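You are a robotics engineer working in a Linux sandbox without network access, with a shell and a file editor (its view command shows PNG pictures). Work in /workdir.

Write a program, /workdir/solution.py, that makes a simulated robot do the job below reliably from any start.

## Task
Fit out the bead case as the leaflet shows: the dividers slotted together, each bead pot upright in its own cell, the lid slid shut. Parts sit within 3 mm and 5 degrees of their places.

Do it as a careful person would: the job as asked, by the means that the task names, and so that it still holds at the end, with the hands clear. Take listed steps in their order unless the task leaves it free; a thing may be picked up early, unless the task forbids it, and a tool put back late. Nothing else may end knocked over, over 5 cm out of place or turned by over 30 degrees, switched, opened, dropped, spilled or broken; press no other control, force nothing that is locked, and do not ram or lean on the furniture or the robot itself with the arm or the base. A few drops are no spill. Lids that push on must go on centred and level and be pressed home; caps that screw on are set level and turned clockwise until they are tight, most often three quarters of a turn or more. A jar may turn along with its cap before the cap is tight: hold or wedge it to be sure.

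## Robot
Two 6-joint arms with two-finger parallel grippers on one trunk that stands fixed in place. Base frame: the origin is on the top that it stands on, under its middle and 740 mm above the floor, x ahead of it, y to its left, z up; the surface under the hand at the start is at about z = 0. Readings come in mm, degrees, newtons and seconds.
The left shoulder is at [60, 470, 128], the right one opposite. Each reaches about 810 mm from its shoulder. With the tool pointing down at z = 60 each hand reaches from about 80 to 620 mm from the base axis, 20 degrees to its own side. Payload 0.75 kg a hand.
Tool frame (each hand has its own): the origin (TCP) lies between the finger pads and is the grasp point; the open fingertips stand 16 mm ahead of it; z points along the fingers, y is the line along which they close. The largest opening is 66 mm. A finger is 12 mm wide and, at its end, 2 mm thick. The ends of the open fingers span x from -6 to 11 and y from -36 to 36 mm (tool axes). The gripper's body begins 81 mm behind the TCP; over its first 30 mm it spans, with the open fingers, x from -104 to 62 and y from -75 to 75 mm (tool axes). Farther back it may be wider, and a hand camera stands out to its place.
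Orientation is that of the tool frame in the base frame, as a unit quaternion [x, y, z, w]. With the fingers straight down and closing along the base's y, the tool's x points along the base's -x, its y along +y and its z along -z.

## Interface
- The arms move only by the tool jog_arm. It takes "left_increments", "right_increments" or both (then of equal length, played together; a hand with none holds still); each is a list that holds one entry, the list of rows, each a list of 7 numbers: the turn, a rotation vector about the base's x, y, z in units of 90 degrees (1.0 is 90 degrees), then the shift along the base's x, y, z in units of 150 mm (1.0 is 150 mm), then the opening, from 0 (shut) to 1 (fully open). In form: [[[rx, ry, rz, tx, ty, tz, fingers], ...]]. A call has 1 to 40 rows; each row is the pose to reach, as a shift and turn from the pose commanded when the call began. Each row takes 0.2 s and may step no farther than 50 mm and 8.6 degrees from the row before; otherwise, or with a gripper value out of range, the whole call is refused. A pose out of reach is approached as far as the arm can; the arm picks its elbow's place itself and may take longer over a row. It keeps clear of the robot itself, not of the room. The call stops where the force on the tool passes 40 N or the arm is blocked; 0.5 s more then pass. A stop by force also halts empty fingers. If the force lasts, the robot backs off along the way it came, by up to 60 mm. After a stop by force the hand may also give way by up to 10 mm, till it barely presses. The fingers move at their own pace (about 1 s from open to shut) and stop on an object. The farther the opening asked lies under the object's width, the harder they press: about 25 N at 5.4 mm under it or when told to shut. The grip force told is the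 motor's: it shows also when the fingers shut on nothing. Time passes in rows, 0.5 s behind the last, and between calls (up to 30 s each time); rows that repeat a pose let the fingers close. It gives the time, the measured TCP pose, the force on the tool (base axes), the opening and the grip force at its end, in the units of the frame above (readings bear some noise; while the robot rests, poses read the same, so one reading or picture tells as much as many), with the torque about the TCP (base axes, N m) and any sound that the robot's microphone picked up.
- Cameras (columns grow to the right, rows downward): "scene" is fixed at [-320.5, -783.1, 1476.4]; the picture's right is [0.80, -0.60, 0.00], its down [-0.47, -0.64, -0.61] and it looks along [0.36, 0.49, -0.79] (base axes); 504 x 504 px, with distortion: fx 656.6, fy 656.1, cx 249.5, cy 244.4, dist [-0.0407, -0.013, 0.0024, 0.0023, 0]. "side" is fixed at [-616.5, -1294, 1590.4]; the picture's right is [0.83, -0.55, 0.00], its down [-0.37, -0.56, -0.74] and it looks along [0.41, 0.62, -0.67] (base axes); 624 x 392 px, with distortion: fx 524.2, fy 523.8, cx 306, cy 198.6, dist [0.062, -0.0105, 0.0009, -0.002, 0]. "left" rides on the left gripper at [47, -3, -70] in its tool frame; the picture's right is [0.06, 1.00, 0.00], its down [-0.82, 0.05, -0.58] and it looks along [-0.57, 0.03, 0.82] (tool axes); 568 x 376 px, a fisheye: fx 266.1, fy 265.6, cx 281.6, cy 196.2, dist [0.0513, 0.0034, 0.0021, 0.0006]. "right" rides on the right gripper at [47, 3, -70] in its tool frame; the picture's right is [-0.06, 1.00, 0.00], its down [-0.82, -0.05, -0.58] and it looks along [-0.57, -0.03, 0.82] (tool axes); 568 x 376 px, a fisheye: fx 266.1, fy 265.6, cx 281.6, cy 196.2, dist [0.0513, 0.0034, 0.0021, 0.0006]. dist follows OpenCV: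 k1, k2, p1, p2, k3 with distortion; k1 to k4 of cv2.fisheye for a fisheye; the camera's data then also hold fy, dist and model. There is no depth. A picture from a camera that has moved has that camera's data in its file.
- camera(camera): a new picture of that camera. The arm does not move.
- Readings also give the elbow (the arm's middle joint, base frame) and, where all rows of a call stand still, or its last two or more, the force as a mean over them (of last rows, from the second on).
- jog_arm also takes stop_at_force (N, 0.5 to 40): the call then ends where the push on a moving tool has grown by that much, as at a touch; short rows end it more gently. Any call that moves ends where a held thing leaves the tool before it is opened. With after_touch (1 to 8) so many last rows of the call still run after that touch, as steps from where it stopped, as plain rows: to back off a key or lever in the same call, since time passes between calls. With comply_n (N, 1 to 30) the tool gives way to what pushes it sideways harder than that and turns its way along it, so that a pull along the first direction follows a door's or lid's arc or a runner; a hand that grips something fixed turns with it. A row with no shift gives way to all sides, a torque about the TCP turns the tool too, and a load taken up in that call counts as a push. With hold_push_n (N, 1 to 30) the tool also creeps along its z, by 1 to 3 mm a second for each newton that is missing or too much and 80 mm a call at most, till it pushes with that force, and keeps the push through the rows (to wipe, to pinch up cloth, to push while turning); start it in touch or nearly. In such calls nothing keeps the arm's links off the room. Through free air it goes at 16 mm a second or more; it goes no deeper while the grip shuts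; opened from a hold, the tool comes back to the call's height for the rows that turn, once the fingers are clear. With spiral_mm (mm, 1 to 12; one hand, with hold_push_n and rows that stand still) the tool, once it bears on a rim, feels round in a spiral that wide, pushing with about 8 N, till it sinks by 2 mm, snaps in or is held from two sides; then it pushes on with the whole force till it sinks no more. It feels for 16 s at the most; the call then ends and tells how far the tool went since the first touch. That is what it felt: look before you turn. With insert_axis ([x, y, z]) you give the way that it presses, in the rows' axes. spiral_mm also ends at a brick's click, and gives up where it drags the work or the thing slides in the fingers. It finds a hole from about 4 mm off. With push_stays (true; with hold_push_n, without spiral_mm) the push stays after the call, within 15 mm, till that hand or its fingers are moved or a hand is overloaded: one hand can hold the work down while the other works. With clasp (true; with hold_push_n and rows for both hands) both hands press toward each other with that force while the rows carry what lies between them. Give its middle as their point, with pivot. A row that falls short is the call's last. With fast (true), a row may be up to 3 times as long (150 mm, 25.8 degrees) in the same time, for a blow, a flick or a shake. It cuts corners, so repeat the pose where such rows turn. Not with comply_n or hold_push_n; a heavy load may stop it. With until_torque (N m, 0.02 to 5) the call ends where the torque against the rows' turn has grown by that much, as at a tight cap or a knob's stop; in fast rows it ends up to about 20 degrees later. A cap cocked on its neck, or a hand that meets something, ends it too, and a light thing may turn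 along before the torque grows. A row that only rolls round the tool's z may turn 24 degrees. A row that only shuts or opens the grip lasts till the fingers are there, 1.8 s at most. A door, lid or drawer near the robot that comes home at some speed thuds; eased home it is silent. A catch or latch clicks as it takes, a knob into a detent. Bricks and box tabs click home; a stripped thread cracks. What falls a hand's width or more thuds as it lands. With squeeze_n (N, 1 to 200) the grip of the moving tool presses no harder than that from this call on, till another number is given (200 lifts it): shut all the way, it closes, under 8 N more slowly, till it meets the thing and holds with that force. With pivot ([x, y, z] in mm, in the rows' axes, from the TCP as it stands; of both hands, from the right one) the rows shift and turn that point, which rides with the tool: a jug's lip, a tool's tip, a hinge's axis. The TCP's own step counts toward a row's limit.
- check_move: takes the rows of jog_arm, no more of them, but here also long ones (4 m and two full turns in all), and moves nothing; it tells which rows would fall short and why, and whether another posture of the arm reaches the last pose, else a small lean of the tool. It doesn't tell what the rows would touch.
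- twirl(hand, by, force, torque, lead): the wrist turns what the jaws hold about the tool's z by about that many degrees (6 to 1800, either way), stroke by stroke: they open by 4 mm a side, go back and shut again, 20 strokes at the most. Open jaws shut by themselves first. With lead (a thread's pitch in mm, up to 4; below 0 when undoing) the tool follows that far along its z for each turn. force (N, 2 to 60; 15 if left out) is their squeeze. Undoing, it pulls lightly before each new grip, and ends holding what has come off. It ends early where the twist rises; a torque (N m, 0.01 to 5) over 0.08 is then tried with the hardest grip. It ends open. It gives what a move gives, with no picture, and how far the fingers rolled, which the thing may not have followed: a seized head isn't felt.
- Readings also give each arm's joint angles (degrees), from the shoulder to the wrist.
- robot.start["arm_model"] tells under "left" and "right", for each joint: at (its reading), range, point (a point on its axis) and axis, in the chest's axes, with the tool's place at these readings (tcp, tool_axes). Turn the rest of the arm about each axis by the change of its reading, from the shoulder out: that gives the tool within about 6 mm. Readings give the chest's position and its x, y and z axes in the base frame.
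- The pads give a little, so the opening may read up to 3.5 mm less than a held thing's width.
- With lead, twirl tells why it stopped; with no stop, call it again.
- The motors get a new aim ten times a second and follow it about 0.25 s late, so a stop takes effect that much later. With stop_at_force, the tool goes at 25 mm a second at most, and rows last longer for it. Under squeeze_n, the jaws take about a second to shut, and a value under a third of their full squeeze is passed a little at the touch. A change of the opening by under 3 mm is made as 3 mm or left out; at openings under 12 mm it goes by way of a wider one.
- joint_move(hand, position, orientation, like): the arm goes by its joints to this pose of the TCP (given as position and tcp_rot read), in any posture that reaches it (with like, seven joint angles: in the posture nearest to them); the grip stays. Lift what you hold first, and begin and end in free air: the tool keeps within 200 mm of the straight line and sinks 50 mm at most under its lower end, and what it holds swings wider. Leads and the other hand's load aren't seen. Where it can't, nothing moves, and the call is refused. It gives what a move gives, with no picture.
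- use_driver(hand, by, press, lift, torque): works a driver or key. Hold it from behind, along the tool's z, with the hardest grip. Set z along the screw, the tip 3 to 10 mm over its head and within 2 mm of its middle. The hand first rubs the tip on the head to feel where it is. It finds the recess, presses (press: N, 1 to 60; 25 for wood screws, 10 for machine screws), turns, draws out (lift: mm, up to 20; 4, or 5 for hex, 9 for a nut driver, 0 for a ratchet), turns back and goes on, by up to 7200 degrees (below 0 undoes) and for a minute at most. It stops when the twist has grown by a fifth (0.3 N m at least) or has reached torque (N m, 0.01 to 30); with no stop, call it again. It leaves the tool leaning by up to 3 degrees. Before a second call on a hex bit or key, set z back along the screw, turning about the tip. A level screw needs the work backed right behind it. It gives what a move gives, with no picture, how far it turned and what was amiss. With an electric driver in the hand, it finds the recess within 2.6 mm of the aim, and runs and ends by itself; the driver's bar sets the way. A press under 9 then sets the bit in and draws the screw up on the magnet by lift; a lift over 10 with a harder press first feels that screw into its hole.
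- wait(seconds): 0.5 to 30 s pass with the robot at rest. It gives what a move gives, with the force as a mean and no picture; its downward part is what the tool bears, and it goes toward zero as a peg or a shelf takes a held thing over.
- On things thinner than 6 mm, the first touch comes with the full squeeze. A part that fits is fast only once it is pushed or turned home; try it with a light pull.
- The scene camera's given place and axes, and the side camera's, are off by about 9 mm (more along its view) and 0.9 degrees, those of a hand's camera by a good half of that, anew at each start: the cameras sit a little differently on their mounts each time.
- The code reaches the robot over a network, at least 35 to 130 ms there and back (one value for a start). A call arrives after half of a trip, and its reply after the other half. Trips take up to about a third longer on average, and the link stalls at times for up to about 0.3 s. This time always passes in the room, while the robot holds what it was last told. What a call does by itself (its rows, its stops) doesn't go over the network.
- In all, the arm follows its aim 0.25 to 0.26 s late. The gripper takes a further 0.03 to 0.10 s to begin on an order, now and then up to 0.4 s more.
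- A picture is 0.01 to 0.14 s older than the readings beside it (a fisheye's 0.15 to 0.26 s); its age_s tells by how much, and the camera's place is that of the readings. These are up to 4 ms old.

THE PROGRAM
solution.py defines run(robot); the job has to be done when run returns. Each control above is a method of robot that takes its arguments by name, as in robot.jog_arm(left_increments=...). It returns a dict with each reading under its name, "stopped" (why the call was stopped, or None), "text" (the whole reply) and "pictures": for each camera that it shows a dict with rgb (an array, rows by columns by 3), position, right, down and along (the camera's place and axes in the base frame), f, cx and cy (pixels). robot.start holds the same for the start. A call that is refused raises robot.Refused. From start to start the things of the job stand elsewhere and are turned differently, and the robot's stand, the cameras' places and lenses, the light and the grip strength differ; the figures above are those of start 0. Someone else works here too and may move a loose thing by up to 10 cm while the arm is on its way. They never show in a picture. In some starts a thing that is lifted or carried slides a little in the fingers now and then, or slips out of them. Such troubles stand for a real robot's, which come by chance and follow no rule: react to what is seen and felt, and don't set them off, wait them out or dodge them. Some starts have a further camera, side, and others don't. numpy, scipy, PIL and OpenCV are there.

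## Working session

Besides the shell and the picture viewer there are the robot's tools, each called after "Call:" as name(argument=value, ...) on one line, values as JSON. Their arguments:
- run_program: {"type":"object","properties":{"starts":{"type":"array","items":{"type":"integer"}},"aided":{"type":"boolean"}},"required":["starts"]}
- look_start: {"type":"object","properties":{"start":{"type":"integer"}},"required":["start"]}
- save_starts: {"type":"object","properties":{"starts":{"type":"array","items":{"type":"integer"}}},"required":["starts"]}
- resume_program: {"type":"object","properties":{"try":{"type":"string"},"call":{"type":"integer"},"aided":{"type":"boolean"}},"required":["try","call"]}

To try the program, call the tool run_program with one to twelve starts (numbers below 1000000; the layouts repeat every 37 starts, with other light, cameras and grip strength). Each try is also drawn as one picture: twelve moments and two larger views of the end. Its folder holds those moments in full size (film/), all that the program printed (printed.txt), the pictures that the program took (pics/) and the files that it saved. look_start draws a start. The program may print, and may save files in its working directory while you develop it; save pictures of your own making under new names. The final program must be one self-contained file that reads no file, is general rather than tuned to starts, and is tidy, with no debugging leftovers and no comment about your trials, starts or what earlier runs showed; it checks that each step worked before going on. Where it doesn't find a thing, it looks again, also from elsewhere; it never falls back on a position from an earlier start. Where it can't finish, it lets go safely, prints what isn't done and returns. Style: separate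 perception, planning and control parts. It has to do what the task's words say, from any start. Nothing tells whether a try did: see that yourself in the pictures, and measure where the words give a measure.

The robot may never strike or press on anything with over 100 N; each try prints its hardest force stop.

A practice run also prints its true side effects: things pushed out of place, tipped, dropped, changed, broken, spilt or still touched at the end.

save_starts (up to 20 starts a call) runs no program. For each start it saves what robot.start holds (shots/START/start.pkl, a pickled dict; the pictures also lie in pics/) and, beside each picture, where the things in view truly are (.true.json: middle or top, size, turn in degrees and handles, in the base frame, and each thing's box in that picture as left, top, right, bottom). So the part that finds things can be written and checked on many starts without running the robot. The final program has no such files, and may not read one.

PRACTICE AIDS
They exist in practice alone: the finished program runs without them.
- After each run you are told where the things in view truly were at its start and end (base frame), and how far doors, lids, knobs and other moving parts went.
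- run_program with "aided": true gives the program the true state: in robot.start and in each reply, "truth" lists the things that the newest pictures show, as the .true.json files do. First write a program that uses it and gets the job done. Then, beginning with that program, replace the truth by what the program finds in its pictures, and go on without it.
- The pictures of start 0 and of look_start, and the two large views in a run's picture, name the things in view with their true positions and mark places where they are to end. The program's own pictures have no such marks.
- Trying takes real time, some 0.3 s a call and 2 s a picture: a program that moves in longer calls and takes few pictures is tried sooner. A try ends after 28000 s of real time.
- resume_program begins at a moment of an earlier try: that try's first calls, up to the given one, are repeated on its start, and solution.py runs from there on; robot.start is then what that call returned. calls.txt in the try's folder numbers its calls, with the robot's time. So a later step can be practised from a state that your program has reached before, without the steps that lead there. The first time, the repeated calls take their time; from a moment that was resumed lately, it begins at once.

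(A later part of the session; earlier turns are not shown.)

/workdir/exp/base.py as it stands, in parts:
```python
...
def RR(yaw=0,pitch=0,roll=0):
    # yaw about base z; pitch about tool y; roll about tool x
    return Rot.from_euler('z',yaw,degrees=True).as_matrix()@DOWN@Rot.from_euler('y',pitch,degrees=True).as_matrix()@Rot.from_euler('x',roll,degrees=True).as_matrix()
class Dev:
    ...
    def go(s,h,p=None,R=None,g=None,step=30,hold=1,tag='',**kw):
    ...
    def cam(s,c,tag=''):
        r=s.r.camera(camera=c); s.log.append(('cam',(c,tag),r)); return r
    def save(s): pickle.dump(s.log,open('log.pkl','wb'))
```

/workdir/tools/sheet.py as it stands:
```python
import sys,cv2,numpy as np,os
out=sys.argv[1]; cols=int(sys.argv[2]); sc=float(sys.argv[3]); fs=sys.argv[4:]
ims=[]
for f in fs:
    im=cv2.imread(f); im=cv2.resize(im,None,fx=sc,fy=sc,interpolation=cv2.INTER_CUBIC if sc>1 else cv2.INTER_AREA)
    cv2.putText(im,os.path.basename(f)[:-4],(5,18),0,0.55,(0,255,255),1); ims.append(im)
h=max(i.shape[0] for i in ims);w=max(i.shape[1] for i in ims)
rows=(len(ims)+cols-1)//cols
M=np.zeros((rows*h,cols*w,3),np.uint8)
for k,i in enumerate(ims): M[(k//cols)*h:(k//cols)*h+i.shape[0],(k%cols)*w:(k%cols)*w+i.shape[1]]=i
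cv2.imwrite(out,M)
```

View /workdir/view/a.png

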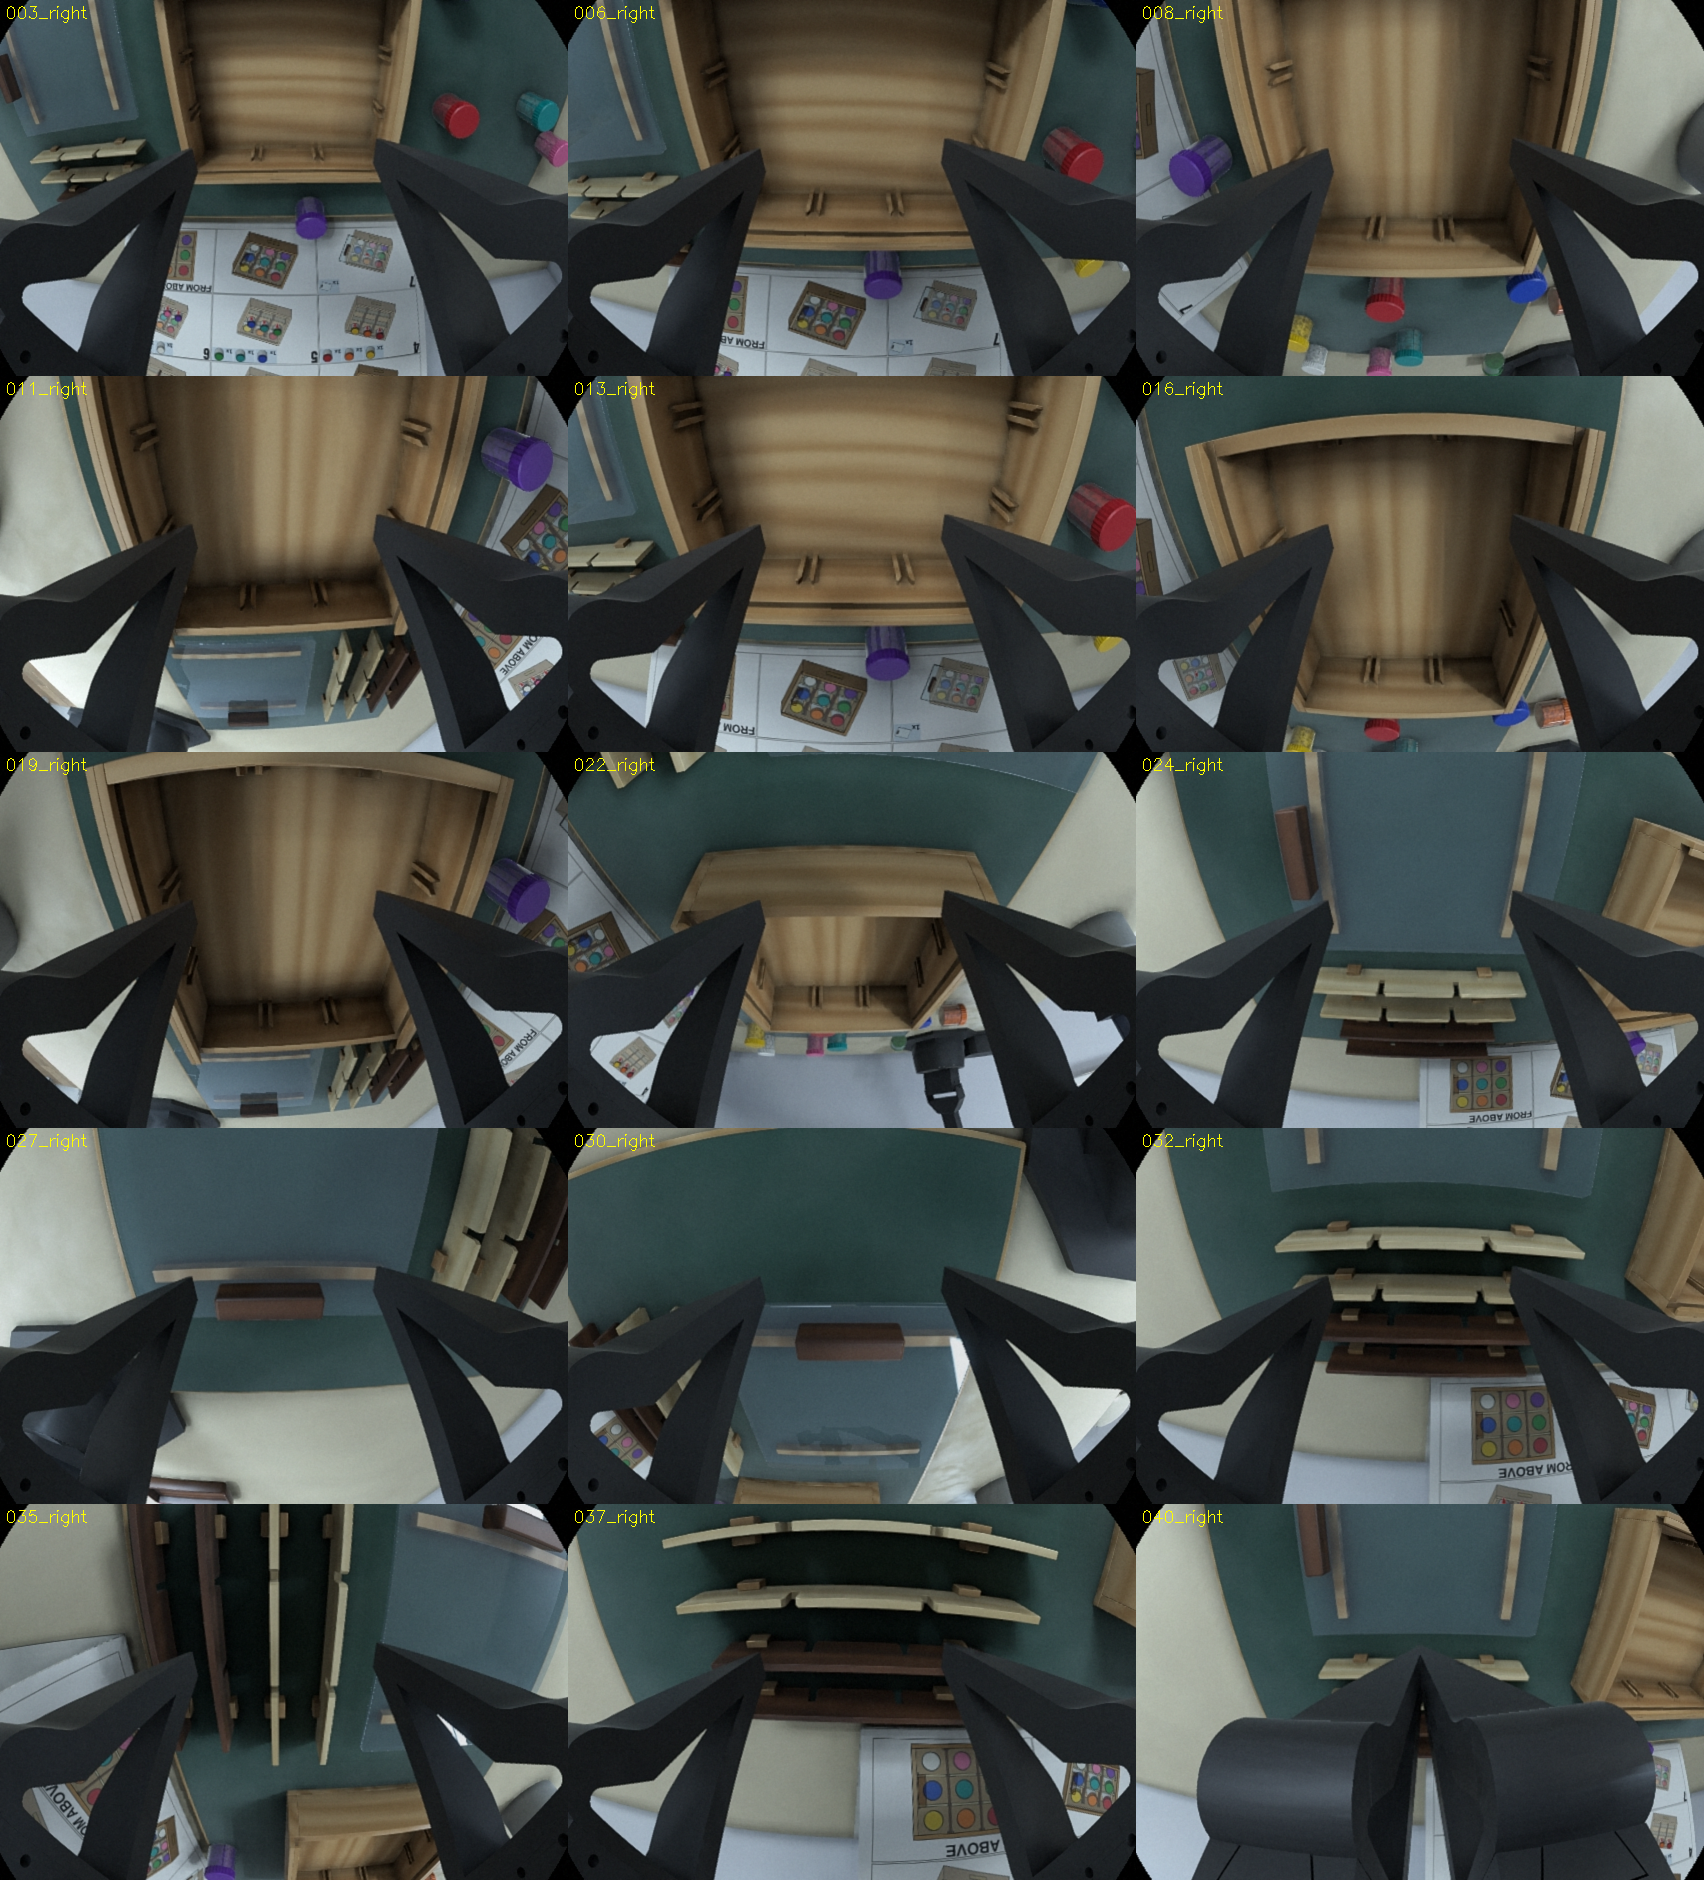

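```bash
cd /workdir; cat > tools/crop.py <<'E'
import sys,cv2,numpy as np
# crop.py out scale  file x0 y0 x1 y1 [file ...]
out=sys.argv[1]; sc=float(sys.argv[2]); a=sys.argv[3:]
ims=[]
while a:
    f=a[0]; x0,y0,x1,y1=map(int,a[1:5]); a=a[5:]
    im=cv2.imread(f)[y0:y1,x0:x1].astype(np.float32)/255
    im=(np.clip(im/np.percentile(im,99.5),0,1)**0.7*255).astype(np.uint8)
    im=cv2.resize(im,None,fx=sc,fy=sc,interpolation=cv2.INTER_CUBIC)
    st=20 if sc<7 else 10
    for x in range((x0+st-1)//st*st,x1,st):
        X=int((x-x0+.5)*sc); cv2.line(im,(X,0),(X,6),(0,255,255),1); cv2.putText(im,str(x),(X-12,17),0,0.38,(0,255,255),1)
    for y in range((y0+st-1)//st*st,y1,st):
        Y=int((y-y0+.5)*sc); cv2.line(im,(0,Y),(6,Y),(0,255,255),1); cv2.putText(im,str(y),(8,Y+4),0,0.38,(0,255,255),1)
    ims.append(im)
W=1700; rows=[[]]; w=0
for im in ims:
    if w+im.shape[1]>W and rows[-1]: rows.append([]); w=0
    rows[-1].append(im); w+=im.shape[1]+4
H=sum(max(i.shape[0] for i in r)+4 for r in rows); W=max(sum(i.shape[1]+4 for i in r) for r in rows)
M=np.zeros((H,W,3),np.uint8); y=0
for r in rows:
    x=0
    for i in r: M[y:y+i.shape[0],x:x+i.shape[1]]=i; x+=i.shape[1]+4
    y+=max(i.shape[0] for i in r)+4
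cv2.imwrite(out,M)
E
P=runs/004_start8/pics; python3 tools/crop.py view/a.png 5 $P/013_right.png 200 160 370 260 $P/013_right.png 400 0 510 160 $P/016_right.png 40 30 150 120 $P/016_right.png 400 30 480 120 $P/019_right.png 400 10 520 160 $P/022_right.png 100 90 200 190
```

```text
(no output)
```

View /workdir/view/a.png

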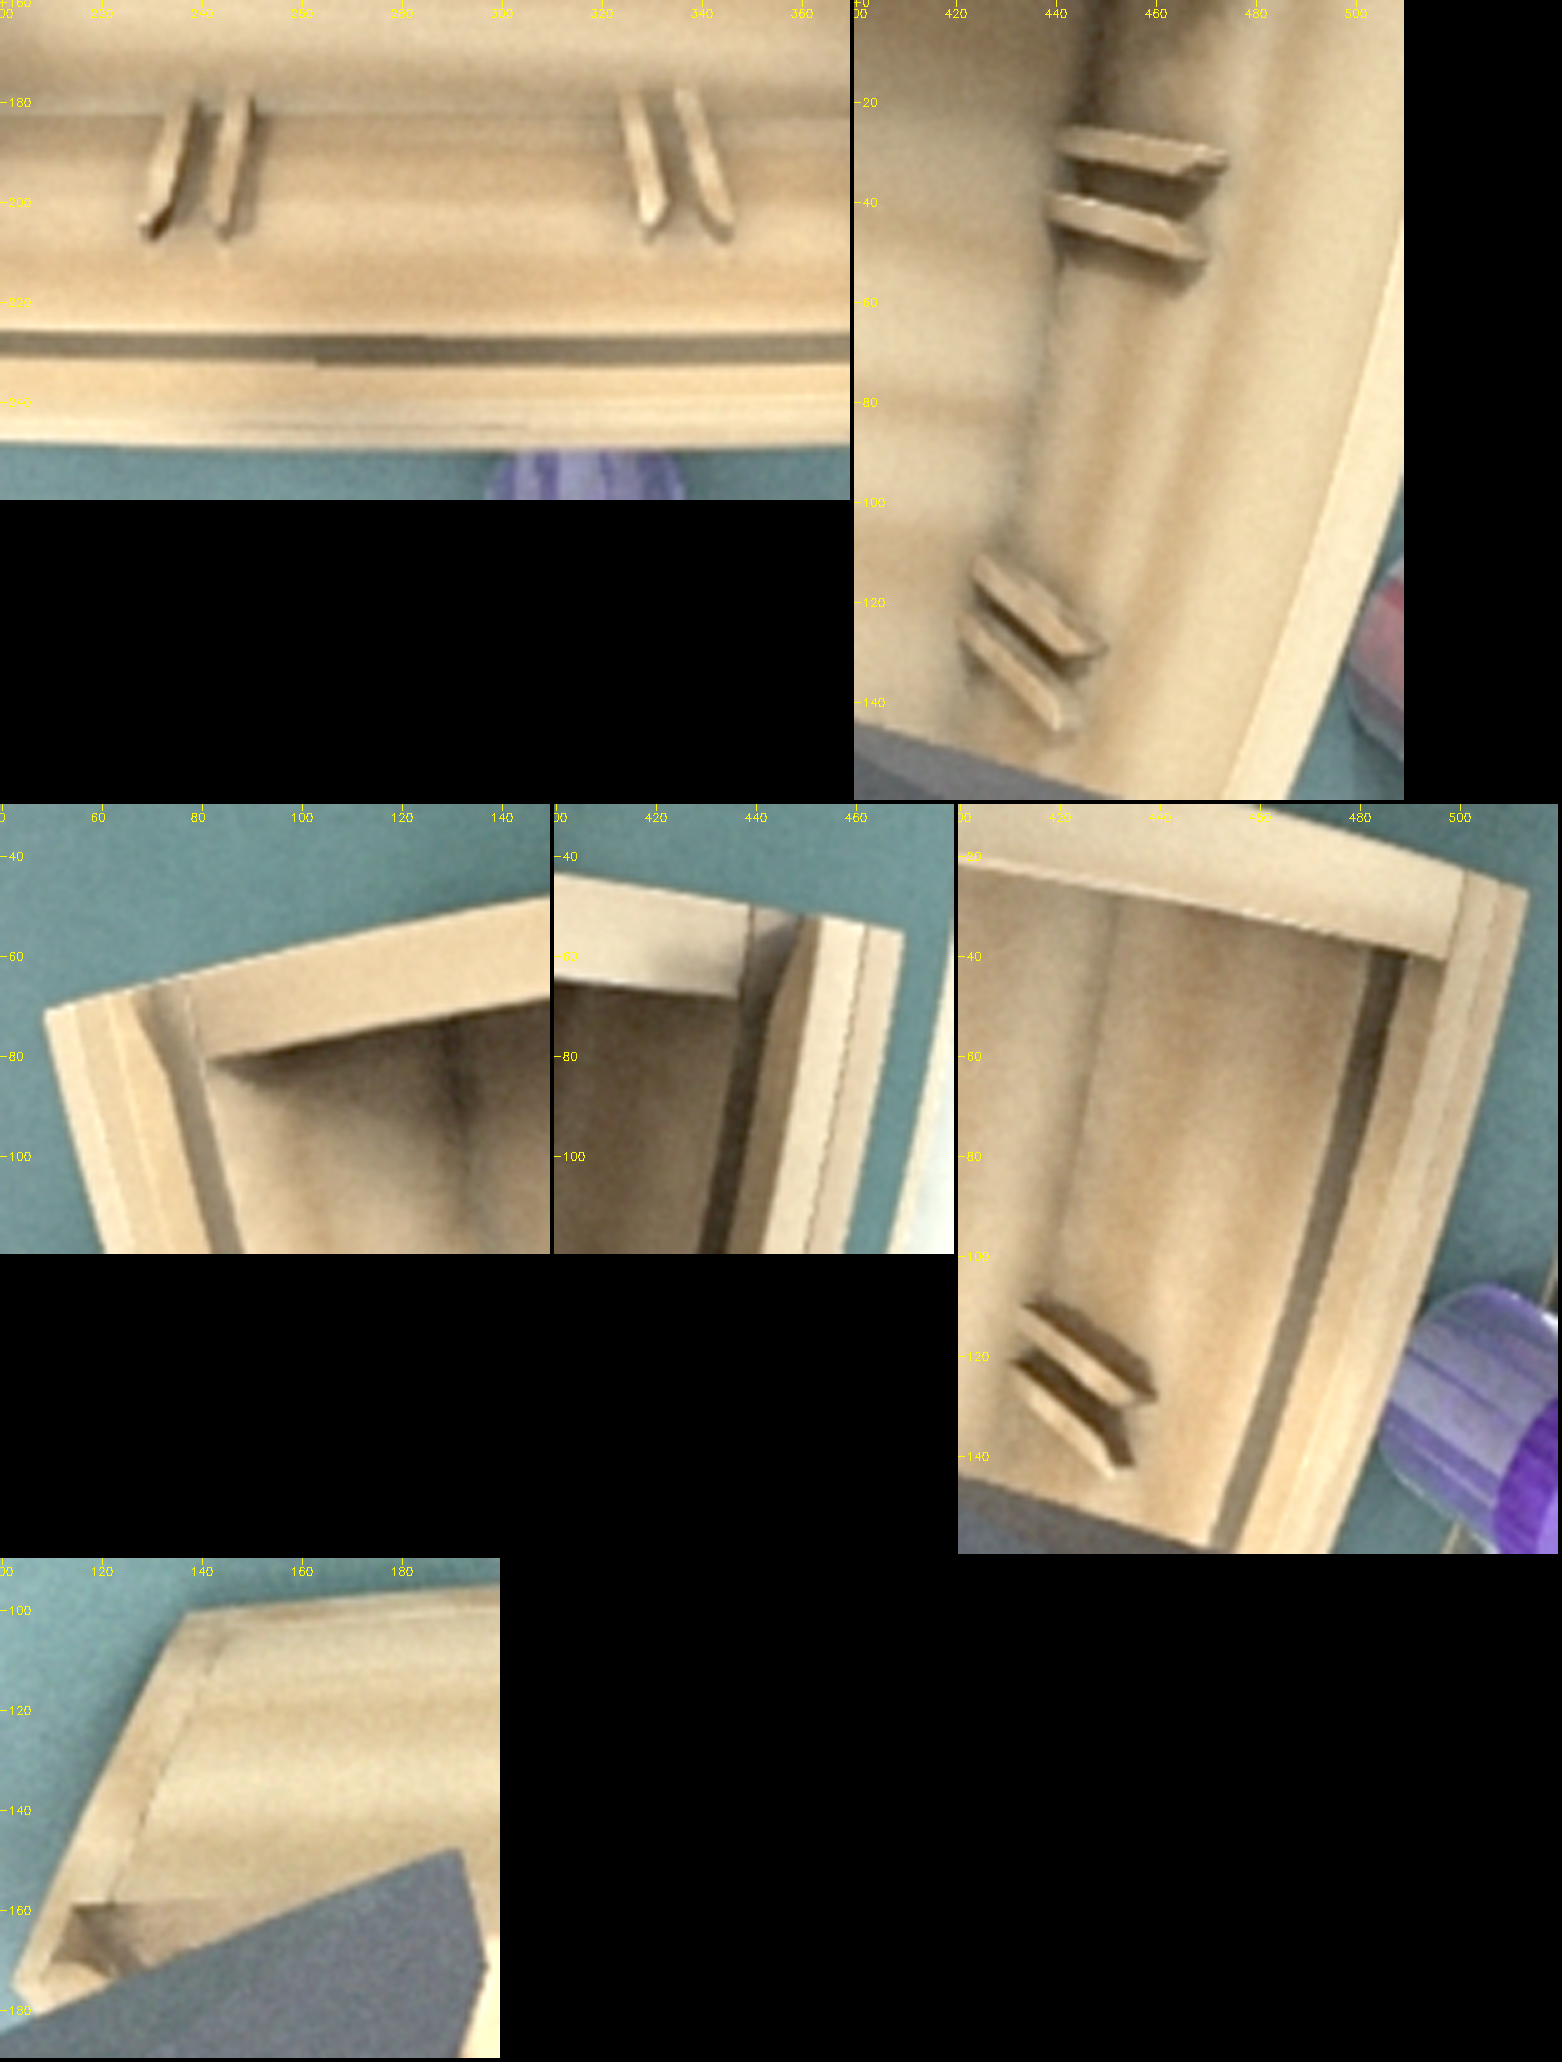

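```bash
cd /workdir; cat > tools/lib0.py <<'E'
import numpy as np,cv2,json,pickle
from scipy.spatial.transform import Rotation as Rot
from scipy.optimize import least_squares
def T(R=np.eye(3),p=(0,0,0)):
    M=np.eye(4); M[:3,:3]=R; M[:3,3]=p; return M
def inv(M): return T(M[:3,:3].T,-M[:3,:3].T@M[:3,3])
def ex(v): return T(Rot.from_rotvec(v[:3]).as_matrix(),v[3:])
def lg(M): return np.r_[Rot.from_matrix(M[:3,:3]).as_rotvec(),M[:3,3]]
def tr(M,P): return np.asarray(P,float)@M[:3,:3].T+M[:3,3]
def camT(p):
    R=np.array([p['right'],p['down'],p['along']],float).T
    U,_,V=np.linalg.svd(R); return T(U@V,p['position'])
def proj(p,Pc):
    Pc=np.asarray(Pc,float); k=p['dist']
    if p['model']=='fisheye':
        r=np.hypot(Pc[...,0],Pc[...,1])+1e-9; t=np.arctan2(r,Pc[...,2]); t2=t*t
        td=t*(1+t2*(k[0]+t2*(k[1]+t2*(k[2]+t2*k[3]))))
        return np.stack([p['f']*td*Pc[...,0]/r+p['cx'],p['fy']*td*Pc[...,1]/r+p['cy']],-1)
    x=Pc[...,0]/Pc[...,2];y=Pc[...,1]/Pc[...,2];r2=x*x+y*y;s=1+r2*(k[0]+r2*(k[1]+r2*k[4]))
    return np.stack([p['f']*(x*s+2*k[2]*x*y+k[3]*(r2+2*x*x))+p['cx'],p['fy']*(y*s+k[2]*(r2+2*y*y)+2*k[3]*x*y)+p['cy']],-1)
def unproj(p,uv):
    uv=np.asarray(uv,float); k=p['dist']
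    x=(uv[...,0]-p['cx'])/p['f'];y=(uv[...,1]-p['cy'])/p['fy'];td=np.hypot(x,y)+1e-12;t=td.copy()
    for _ in range(12):
        t2=t*t; t=td/(1+t2*(k[0]+t2*(k[1]+t2*(k[2]+t2*k[3]))))
    return np.stack([np.sin(t)*x/td,np.sin(t)*y/td,np.cos(t)],-1)
def load(run):
    log=pickle.load(open(run+'/log.pkl','rb')); out=[]; last=None
    for kind,a,r in log:
        if 'right_position' in r: last=r
        for c,p in r.get('pictures',{}).items():
            p=dict(p); p['cam']=c; p['state']=last; p['tag']=a; p['truth']=r.get('truth'); out.append(p)
    return out
def toolT(st,h): return T(Rot.from_quat(st[h+'_tcp_rot']).as_matrix(),st[h+'_position'])
def draw(p,C,segs,sc=2,col=(0,255,255),im=None):
    if im is None:
        im=p['rgb'][:,:,::-1].astype(np.float32)/255
        im=(np.clip(im/np.percentile(im,99),0,1)**0.75*255).astype(np.uint8)
        im=cv2.resize(im,None,fx=sc,fy=sc,interpolation=cv2.INTER_CUBIC)
    for a,b in segs:
        a=np.array(a,float);b=np.array(b,float)
        P=a+np.linspace(0,1,30)[:,None]*(b-a); Pc=tr(inv(C),P); uv=(proj(p,Pc)+.5)*sc-.5
        ok=Pc[:,2]>5
        if ok.sum()>1: cv2.polylines(im,[(uv[ok]*16).astype(np.int32)],False,col,1,cv2.LINE_AA,4)
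    return im
def rect(x0,x1,y0,y1,z): return [((x0,y0,z),(x1,y0,z)),((x1,y0,z),(x1,y1,z)),((x1,y1,z),(x0,y1,z)),((x0,y1,z),(x0,y0,z))]
def sheet(ims,cols,out):
    h=max(i.shape[0] for i in ims);w=max(i.shape[1] for i in ims)
    M=np.zeros(((len(ims)+cols-1)//cols*h,cols*w,3),np.uint8)
    for k,i in enumerate(ims): M[(k//cols)*h:(k//cols)*h+i.shape[0],(k%cols)*w:(k%cols)*w+i.shape[1]]=i
    cv2.imwrite(out,M)
E
cat > /tmp/a.py <<'E'
import sys; sys.path.insert(0,'tools')
from lib0 import *
ps=[p for p in load('runs/004_start8') if p['cam']=='right']
segs=rect(-84,84,-96,96,70)+rect(-76,76,-88,88,70)+rect(-76,76,-88,88,18)
W=T(p=(305,-10,0))
sheet([draw(p,inv(W)@camT(p),segs,1) for p in ps[:9]],3,'view/a.png')
np.set_printoptions(precision=2,suppress=True)
for p in ps[:4]:
    print(lg(inv(toolT(p['state'],'right'))@camT(p))*[57.3,57.3,57.3,1,1,1])
print(ps[1]['truth'])
import pickle
for s in range(0,37,3):
    d=pickle.load(open(f'shots/{s}/start.pkl','rb'))
    print(s,[lg(inv(toolT(d,h))@camT(d['pictures'][h]))*[57.3,57.3,57.3,1,1,1] for h in ('left','right')])
E
python3 /tmp/a.py | cut -c1-600
```

```text
[-26.96 -28.52  90.29  48.34   1.66 -70.87]
[-26.91 -28.55  90.25  48.24   1.8  -70.5 ]
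[-26.87 -28.52  90.2   48.17   1.65 -70.54]
[-26.9  -28.57  90.18  48.41   3.66 -70.42]
[{'name': 'long divider', 'centre': [367.0, -255.0, 26.0], 'size': [175.0, 4.0, 28.0], 'yaw': -90.0, 'tilt': 0, 'foot_top_z': [12.0, 40.0]}, {'name': 'long divider', 'centre': [399.0, -255.0, 26.0], 'size': [175.0, 4.0, 28.0], 'yaw': -90.0, 'tilt': 0, 'foot_top_z': [12.0, 40.0]}, {'name': 'short divider', 'centre': [431.0, -255.0, 26.0], 'size': [151.0, 4.0, 28.0], 'yaw': -90.0, 'tilt': 0, 'foot_top_z': [12.0, 40.0]}, {'name': 'short divider', 'centre': [463.0, -255.0, 26.0], 'size': [151.0, 4.0, 28.0], 'yaw': -90.0, 'tilt': 0, 'foot_top_z': [12.0, 40.0]}, {'name': 'red bead pot', 'centre': [3
0 [array([-28.06, -26.58,  83.69,  47.37,  -3.57, -69.91]), array([-26.83, -28.63,  90.19,  45.61,   2.21, -70.76])]
3 [array([-28.04, -26.35,  83.64,  47.12,  -2.15, -69.99]), array([-26.92, -28.47,  90.19,  48.59,   3.27, -70.41])]
6 [array([-28.19, -26.56,  83.53,  47.48,  -3.17, -69.9 ]), array([-27.  , -28.53,  90.14,  46.53,   2.33, -70.69])]
9 [array([-28.09, -26.45,  83.62,  47.63,  -3.21, -69.98]), array([-26.88, -28.51,  90.24,  46.93,   1.46, -70.46])]
12 [array([-28.28, -26.46,  83.62,  47.61,  -3.39, -69.78]), array([-26.95, -28.46,  90.22,  46.18,   1.84, -70.59])]
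15 [array([-28.1 , -26.41,  83.66,  47.83,  -2.7 , -70.27]), array([-26.86, -28.51,  90.31,  48.59,   2.1 , -70.96])]
18 [array([-28.05, -26.54,  83.59,  46.6 ,  -2.12, -69.79]), array([-26.91, -28.6 ,  90.17,  47.39,   4.33, -70.67])]
21 [array([-28.13, -26.4 ,  83.53,  47.07,  -2.12, -69.9 ]), array([-27.07, -28.5 ,  90.09,  48.16,   3.8 , -70.71])]
24 [array([-28.04, -26.52,  83.61,  47.63,  -2.37, -69.88]), array([-26.93, -28.59,  90.06,  48.27,   2.26, -70.27])]
27 [array([-28.01, -26.48,  83.76,  46.65,  -2.22, -70.1 ]), array([-26.74, -28.63,  90.29,  48.52,   3.67, -70.61])]
30 [array([-27.94, -26.49,  83.69,  46.77,  -2.82, -70.01]), array([-26.73, -28.58,  90.28,  46.76,   4.23, -70.83])]
33 [array([-27.97, -26.46,  83.66,  46.74,  -2.77, -70.1 ]), array([-26.84, -28.46,  90.13,  46.57,   3.56, -70.42])]
36 [array([-28.04, -26.43,  83.59,  47.66,  -2.36, -69.78]), array([-26.68, -28.58,  90.25,  48.26,   2.81, -70.39])]
```

View /workdir/view/a.png

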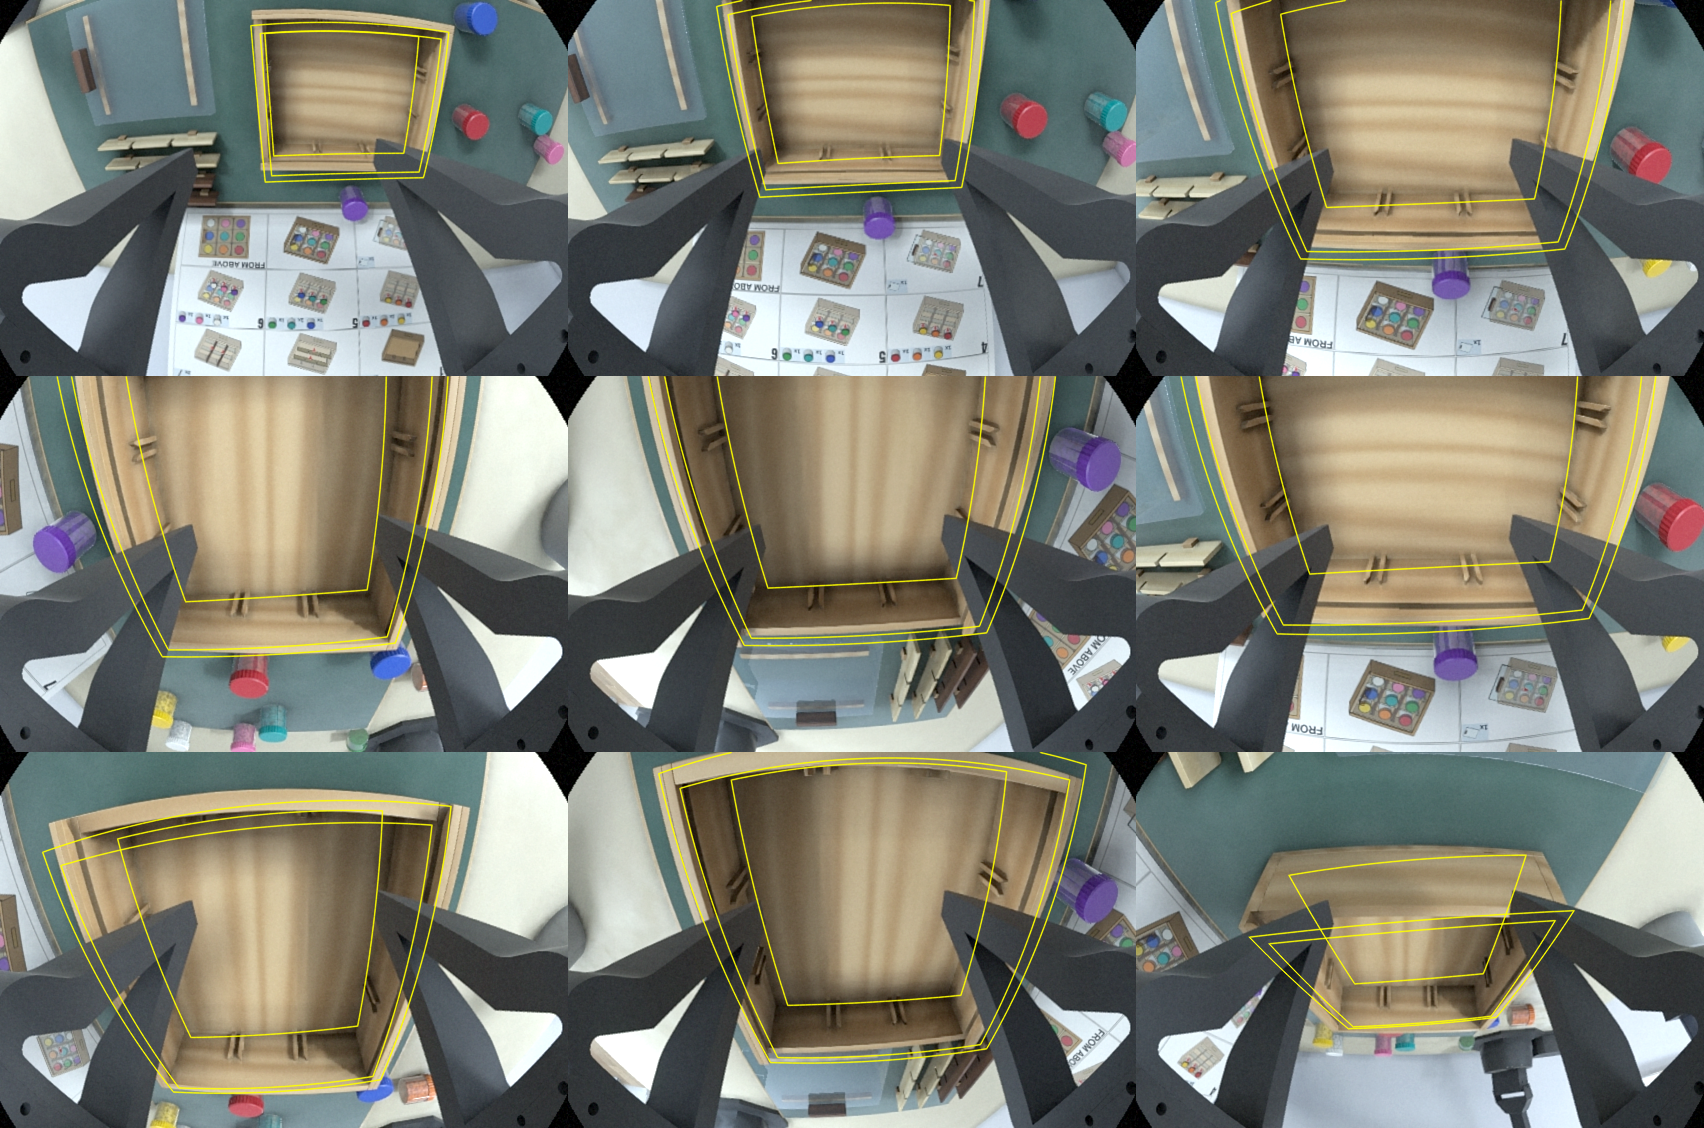

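```bash
cd /workdir; cat exp/base.py > solution.py; cat >> solution.py <<'E'
def run(robot):
    d=Dev(robot)
    try:
        # gripper seen from the other hand
        d.go('left',[300,200,250],RR(-90),hold=1)
        d.go('left',[300,110,200],RR(-90,-45),hold=3)
        d.go('right',[300,-20,170],RR(90),g=36/66,hold=6); d.cam('left')
        d.go('right',[300,-20,170],RR(45),hold=3); d.cam('left')
        d.go('right',[300,-40,170],RR(0),hold=3); d.cam('left')
        d.go('right',[300,-40,170],RR(-90),g=0,hold=6); d.cam('left'); d.cam('scene')
        d.go('left',[300,300,280],RR(0),hold=1)
        # own fingers against the bare top
        d.go('right',[300,-500,150],RR(-90),g=1,hold=6); d.cam('right')
        for g in (50,36,20,12,0):
            d.go('right',g=g/66,hold=5); d.cam('right')
        d.go('right',[290,-255,150],RR(0),g=1)
        for p,R in [([300,-255,60],RR(0,-20)),([330,-255,60],RR(0,-10)),([390,-255,65],RR(0,10)),([400,-255,75],RR(0,20)),([430,-255,75],RR(0,25)),([250,-250,70],RR(90,20)),([250,-130,100],RR(90,25)),
                    ([260,-190,60],RR(90,-10)),([305,-160,60],RR(90,-30)),([270,-160,60],RR(90,-30)),([305,-10,190],RR(0,30)),([305,-10,160],RR(90,30)),([305,-10,160],RR(-90,30))]:
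            d.go('right',np.r_[p[:2],max(p[2],120)],R,hold=0);d.go('right',p,R,hold=3); d.cam('right'); d.go('right',np.r_[p[:2],max(p[2],120)],R,hold=0)
    finally: d.save()
E
```

```text
(no output)
```

Call:
run_program(starts=[8], aided=true)

```text
start 8: the program ran to its end; ended at 102 s after 77 calls; force stops 0; side effects: none; picture: runs/005_start8/film.png
truly, at the start (base frame, mm): long divider middle [367.0, -255.0, 26.0], turned -90.0 degrees; long divider middle [399.0, -255.0, 26.0], turned -90.0 degrees; short divider middle [431.0, -255.0, 26.0], turned -90.0 degrees; short divider middle [463.0, -255.0, 26.0], turned -90.0 degrees; red bead pot middle [331.0, 161.0, 32.0], turned 158.0 degrees; orange bead pot middle [122.0, 207.0, 18.0], turned -87.0 degrees; yellow bead pot middle [458.0, 261.0, 32.0], turned -172.0 degrees; green bead pot middle [179.0, 389.0, 18.0], turned -173.0 degrees; teal bead pot middle [313.0, 280.0, 32.0], turned -102.0 degrees; blue bead pot middle [205.0, 134.0, 32.0], turned 25.0 degrees; purple bead pot middle [466.0, 17.0, 32.0], turned -91.0 degrees; pink bead pot middle [358.0, 341.0, 32.0], turned 25.0 degrees; white bead pot middle [461.0, 350.0, 32.0], turned 2.0 degrees; sliding lid middle [257.0, -255.0, 31.0], turned -90.0 degrees; wooden bead case middle [305.0, -10.0, 41.0], turned -90.0 degrees; green project board middle [325.0, -40.0, 11.0], turned -90.0 degrees
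truly, at the end (base frame, mm): long divider middle [367.0, -255.0, 26.0], turned -90.0 degrees; long divider middle [399.0, -255.0, 26.0], turned -90.0 degrees; short divider middle [431.0, -255.0, 26.0], turned -90.0 degrees; short divider middle [463.0, -255.0, 26.0], turned -90.0 degrees; red bead pot middle [331.0, 161.0, 32.0], turned 158.0 degrees; orange bead pot middle [122.0, 207.0, 18.0], turned -87.0 degrees; yellow bead pot middle [458.0, 261.0, 32.0], turned -172.0 degrees; green bead pot middle [179.0, 389.0, 18.0], turned -173.0 degrees; teal bead pot middle [313.0, 280.0, 32.0], turned -102.0 degrees; blue bead pot middle [205.0, 134.0, 32.0], turned 25.0 degrees; purple bead pot middle [466.0, 17.0, 32.0], turned -91.0 degrees; pink bead pot middle [358.0, 341.0, 32.0], turned 25.0 degrees; white bead pot middle [461.0, 350.0, 32.0], turned 2.0 degrees; sliding lid middle [257.0, -255.0, 31.0], turned -90.0 degrees; wooden bead case middle [305.0, -10.0, 41.0], turned -90.0 degrees; green project board middle [325.0, -40.0, 11.0], turned -90.0 degrees
 right cmd [ 250. -130.  100.] err [ 0.8 -2.4  7. ] [ 0.33  1.57 -0.43] F [1.1, -0.4, 2.1] gap 66.0 t 72.7 stop None [] 0.6s
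 right cmd [ 250. -130.  120.] err [-0.6 -4.7 -3.6] [-1.07  2.07 -0.79] F [-1.1, -0.7, -2.8] gap 66.0 t 73.6 stop None [] 0.4s
 right cmd [ 260. -190.  120.] err [-0.4 -1.9  2.1] [-0.84  2.18  0.19] F [4.4, 5.2, 0.2] gap 66.0 t 75.3 stop None [] 0.6s
 right cmd [ 260. -190.   60.] err [-1.1 -2.3  7.6] [ 0.31  1.39 -0.04] F [-0.4, 0.5, 2.7] gap 66.0 t 76.9 stop None [] 0.6s
 right cmd [ 260. -190.  120.] err [-4.8 -5.3 -3.1] [-0.84  2.46  0.7 ] F [0.4, 1.3, -3.4] gap 66.0 t 78.1 stop None [] 0.4s
 right cmd [ 305. -160.  120.] err [-2.5 -2.4  7.5] [-0.26  1.38  0.79] F [0.4, 1.5, 2.8] gap 66.0 t 79.3 stop None [] 0.5s
 right cmd [ 305. -160.   60.] err [-2.1 -1.5  7.9] [0.08 1.6  0.6 ] F [0.4, -0.5, 3.6] gap 66.0 t 81.0 stop None [] 0.6s
 right cmd [ 305. -160.  120.] err [-5.1 -4.1 -5.1] [-0.9   2.66  1.05] F [-0.7, 0.4, -4.0] gap 66.0 t 82.1 stop None [] 0.5s
 right cmd [ 270. -160.  120.] err [-0.1 -2.   1.7] [-0.34  1.97  0.78] F [5.2, 3.9, -1.2] gap 66.0 t 83.2 stop None [] 0.4s
 right cmd [ 270. -160.   60.] err [-0.1 -2.7  8. ] [0.1  1.51 0.32] F [0.1, 0.7, 3.8] gap 66.0 t 84.8 stop None [] 0.7s
 right cmd [ 270. -160.  120.] err [-3.2 -5.1 -4.1] [-0.9   2.43  0.65] F [0.2, -0.9, -4.7] gap 66.0 t 86.0 stop None [] 0.4s
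 right cmd [305. -10. 190.] err [-4.8 -9.9 -3.8] [ 2.94 -2.79  4.32] F [-4.0, -4.1, 0.5] gap 66.0 t 89.6 stop None [] 1.3s
 right cmd [305. -10. 190.] err [-4.7 -9.8 -3.8] [ 2.94 -2.79  4.32] F [-3.2, -4.2, 0.9] gap 66.0 t 91.1 stop None [] 0.6s
 right cmd [305. -10. 190.] err [-4.7 -9.8 -3.8] [ 2.94 -2.79  4.32] F [-3.4, -3.6, 0.2] gap 66.0 t 92.0 stop None [] 0.4s
 right cmd [305. -10. 160.] err [-4.2 -9.9 20.1] [  3.98   0.39 -84.79] F [2.5, 5.0, 1.1] gap 66.0 t 92.9 stop None [] 0.4s
 right cmd [305. -10. 160.] err [ -4.2 -10.   20. ] [  3.98   0.39 -84.79] F [2.2, 4.2, 0.2] gap 66.0 t 94.3 stop None [] 0.5s
 right cmd [305. -10. 160.] err [ -4.2 -10.   20. ] [  3.98   0.39 -84.79] F [2.7, 4.3, 1.6] gap 66.0 t 95.3 stop None [] 0.4s
 right cmd [305. -10. 160.] err [ -1.7 -12.   17.6] [ -6.25  -2.34 -23.43] F [4.8, 7.5, 1.2] gap 66.0 t 99.5 stop None [] 1.7s
 right cmd [305. -10. 160.] err [ -1.8 -12.1  17.6] [ -6.24  -2.36 -23.37] F [4.8, 7.0, 1.0] gap 66.0 t 101.0 stop None [] 0.5s
 right cmd [305. -10. 160.] err [ -1.8 -12.2  17.7] [ -6.24  -2.36 -23.37] F [4.3, 7.1, 0.0] gap 66.0 t 101.9 stop None [] 0.3s
```

```bash
cd /workdir; R=runs/005_start8; python3 tools/sheet.py view/a.png 3 1 $(ls $R/pics/*left.png | tail -4) $(ls $R/pics/*right.png | tail -18 | head -5);  python3 tools/sheet.py view/b.png 3 1 $(ls $R/pics/*right.png | tail -12); python3 - <<'E'
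import pickle
l=pickle.load(open('runs/005_start8/log.pkl','rb'))
js=[x for x in l if x[0]=='jog']
for x in js[-9:-2:3]: print(x[2]['text'][:1200].split('left_position')[0], x[2]['right_joint angles'], [ (k,v) for k,v in x[2].items() if k not in js[0][2]])
E
```

```text
time: 89.6
 [53.5, 54.1, 0.0, 14.8, 27.0, 124.6, 61.2] [('right hand out of reach, approached as far as the arm can', 'row 15 (row 15: joint 5 at its end (1 is at the shoulder); short by 11.0 mm and 6.0 degrees)'), ("right joints allow a turn about the tool's z of", [110.0, -230.0])]
time: 92.9
 [53.5, 54.0, 0.0, 16.3, 26.7, 124.0, 59.8] [('right hand out of reach, approached as far as the arm can', 'row 1 (row 1: joint 5 at its end (1 is at the shoulder); short by 2.0 mm and 6.0 degrees)'), ("right joints allow a turn about the tool's z of", [110.0, -230.0])]
time: 99.5
 [62.0, 14.0, 0.0, 84.8, -1.5, 56.7, 175.0] [('right hand out of reach, approached as far as the arm can', 'row 18 (row 18: joint 6 at its end (1 is at the shoulder); short by 1.0 mm and 6.0 degrees)'), ("right joints allow a turn about the tool's z of", [0.0, -350.0])]
```

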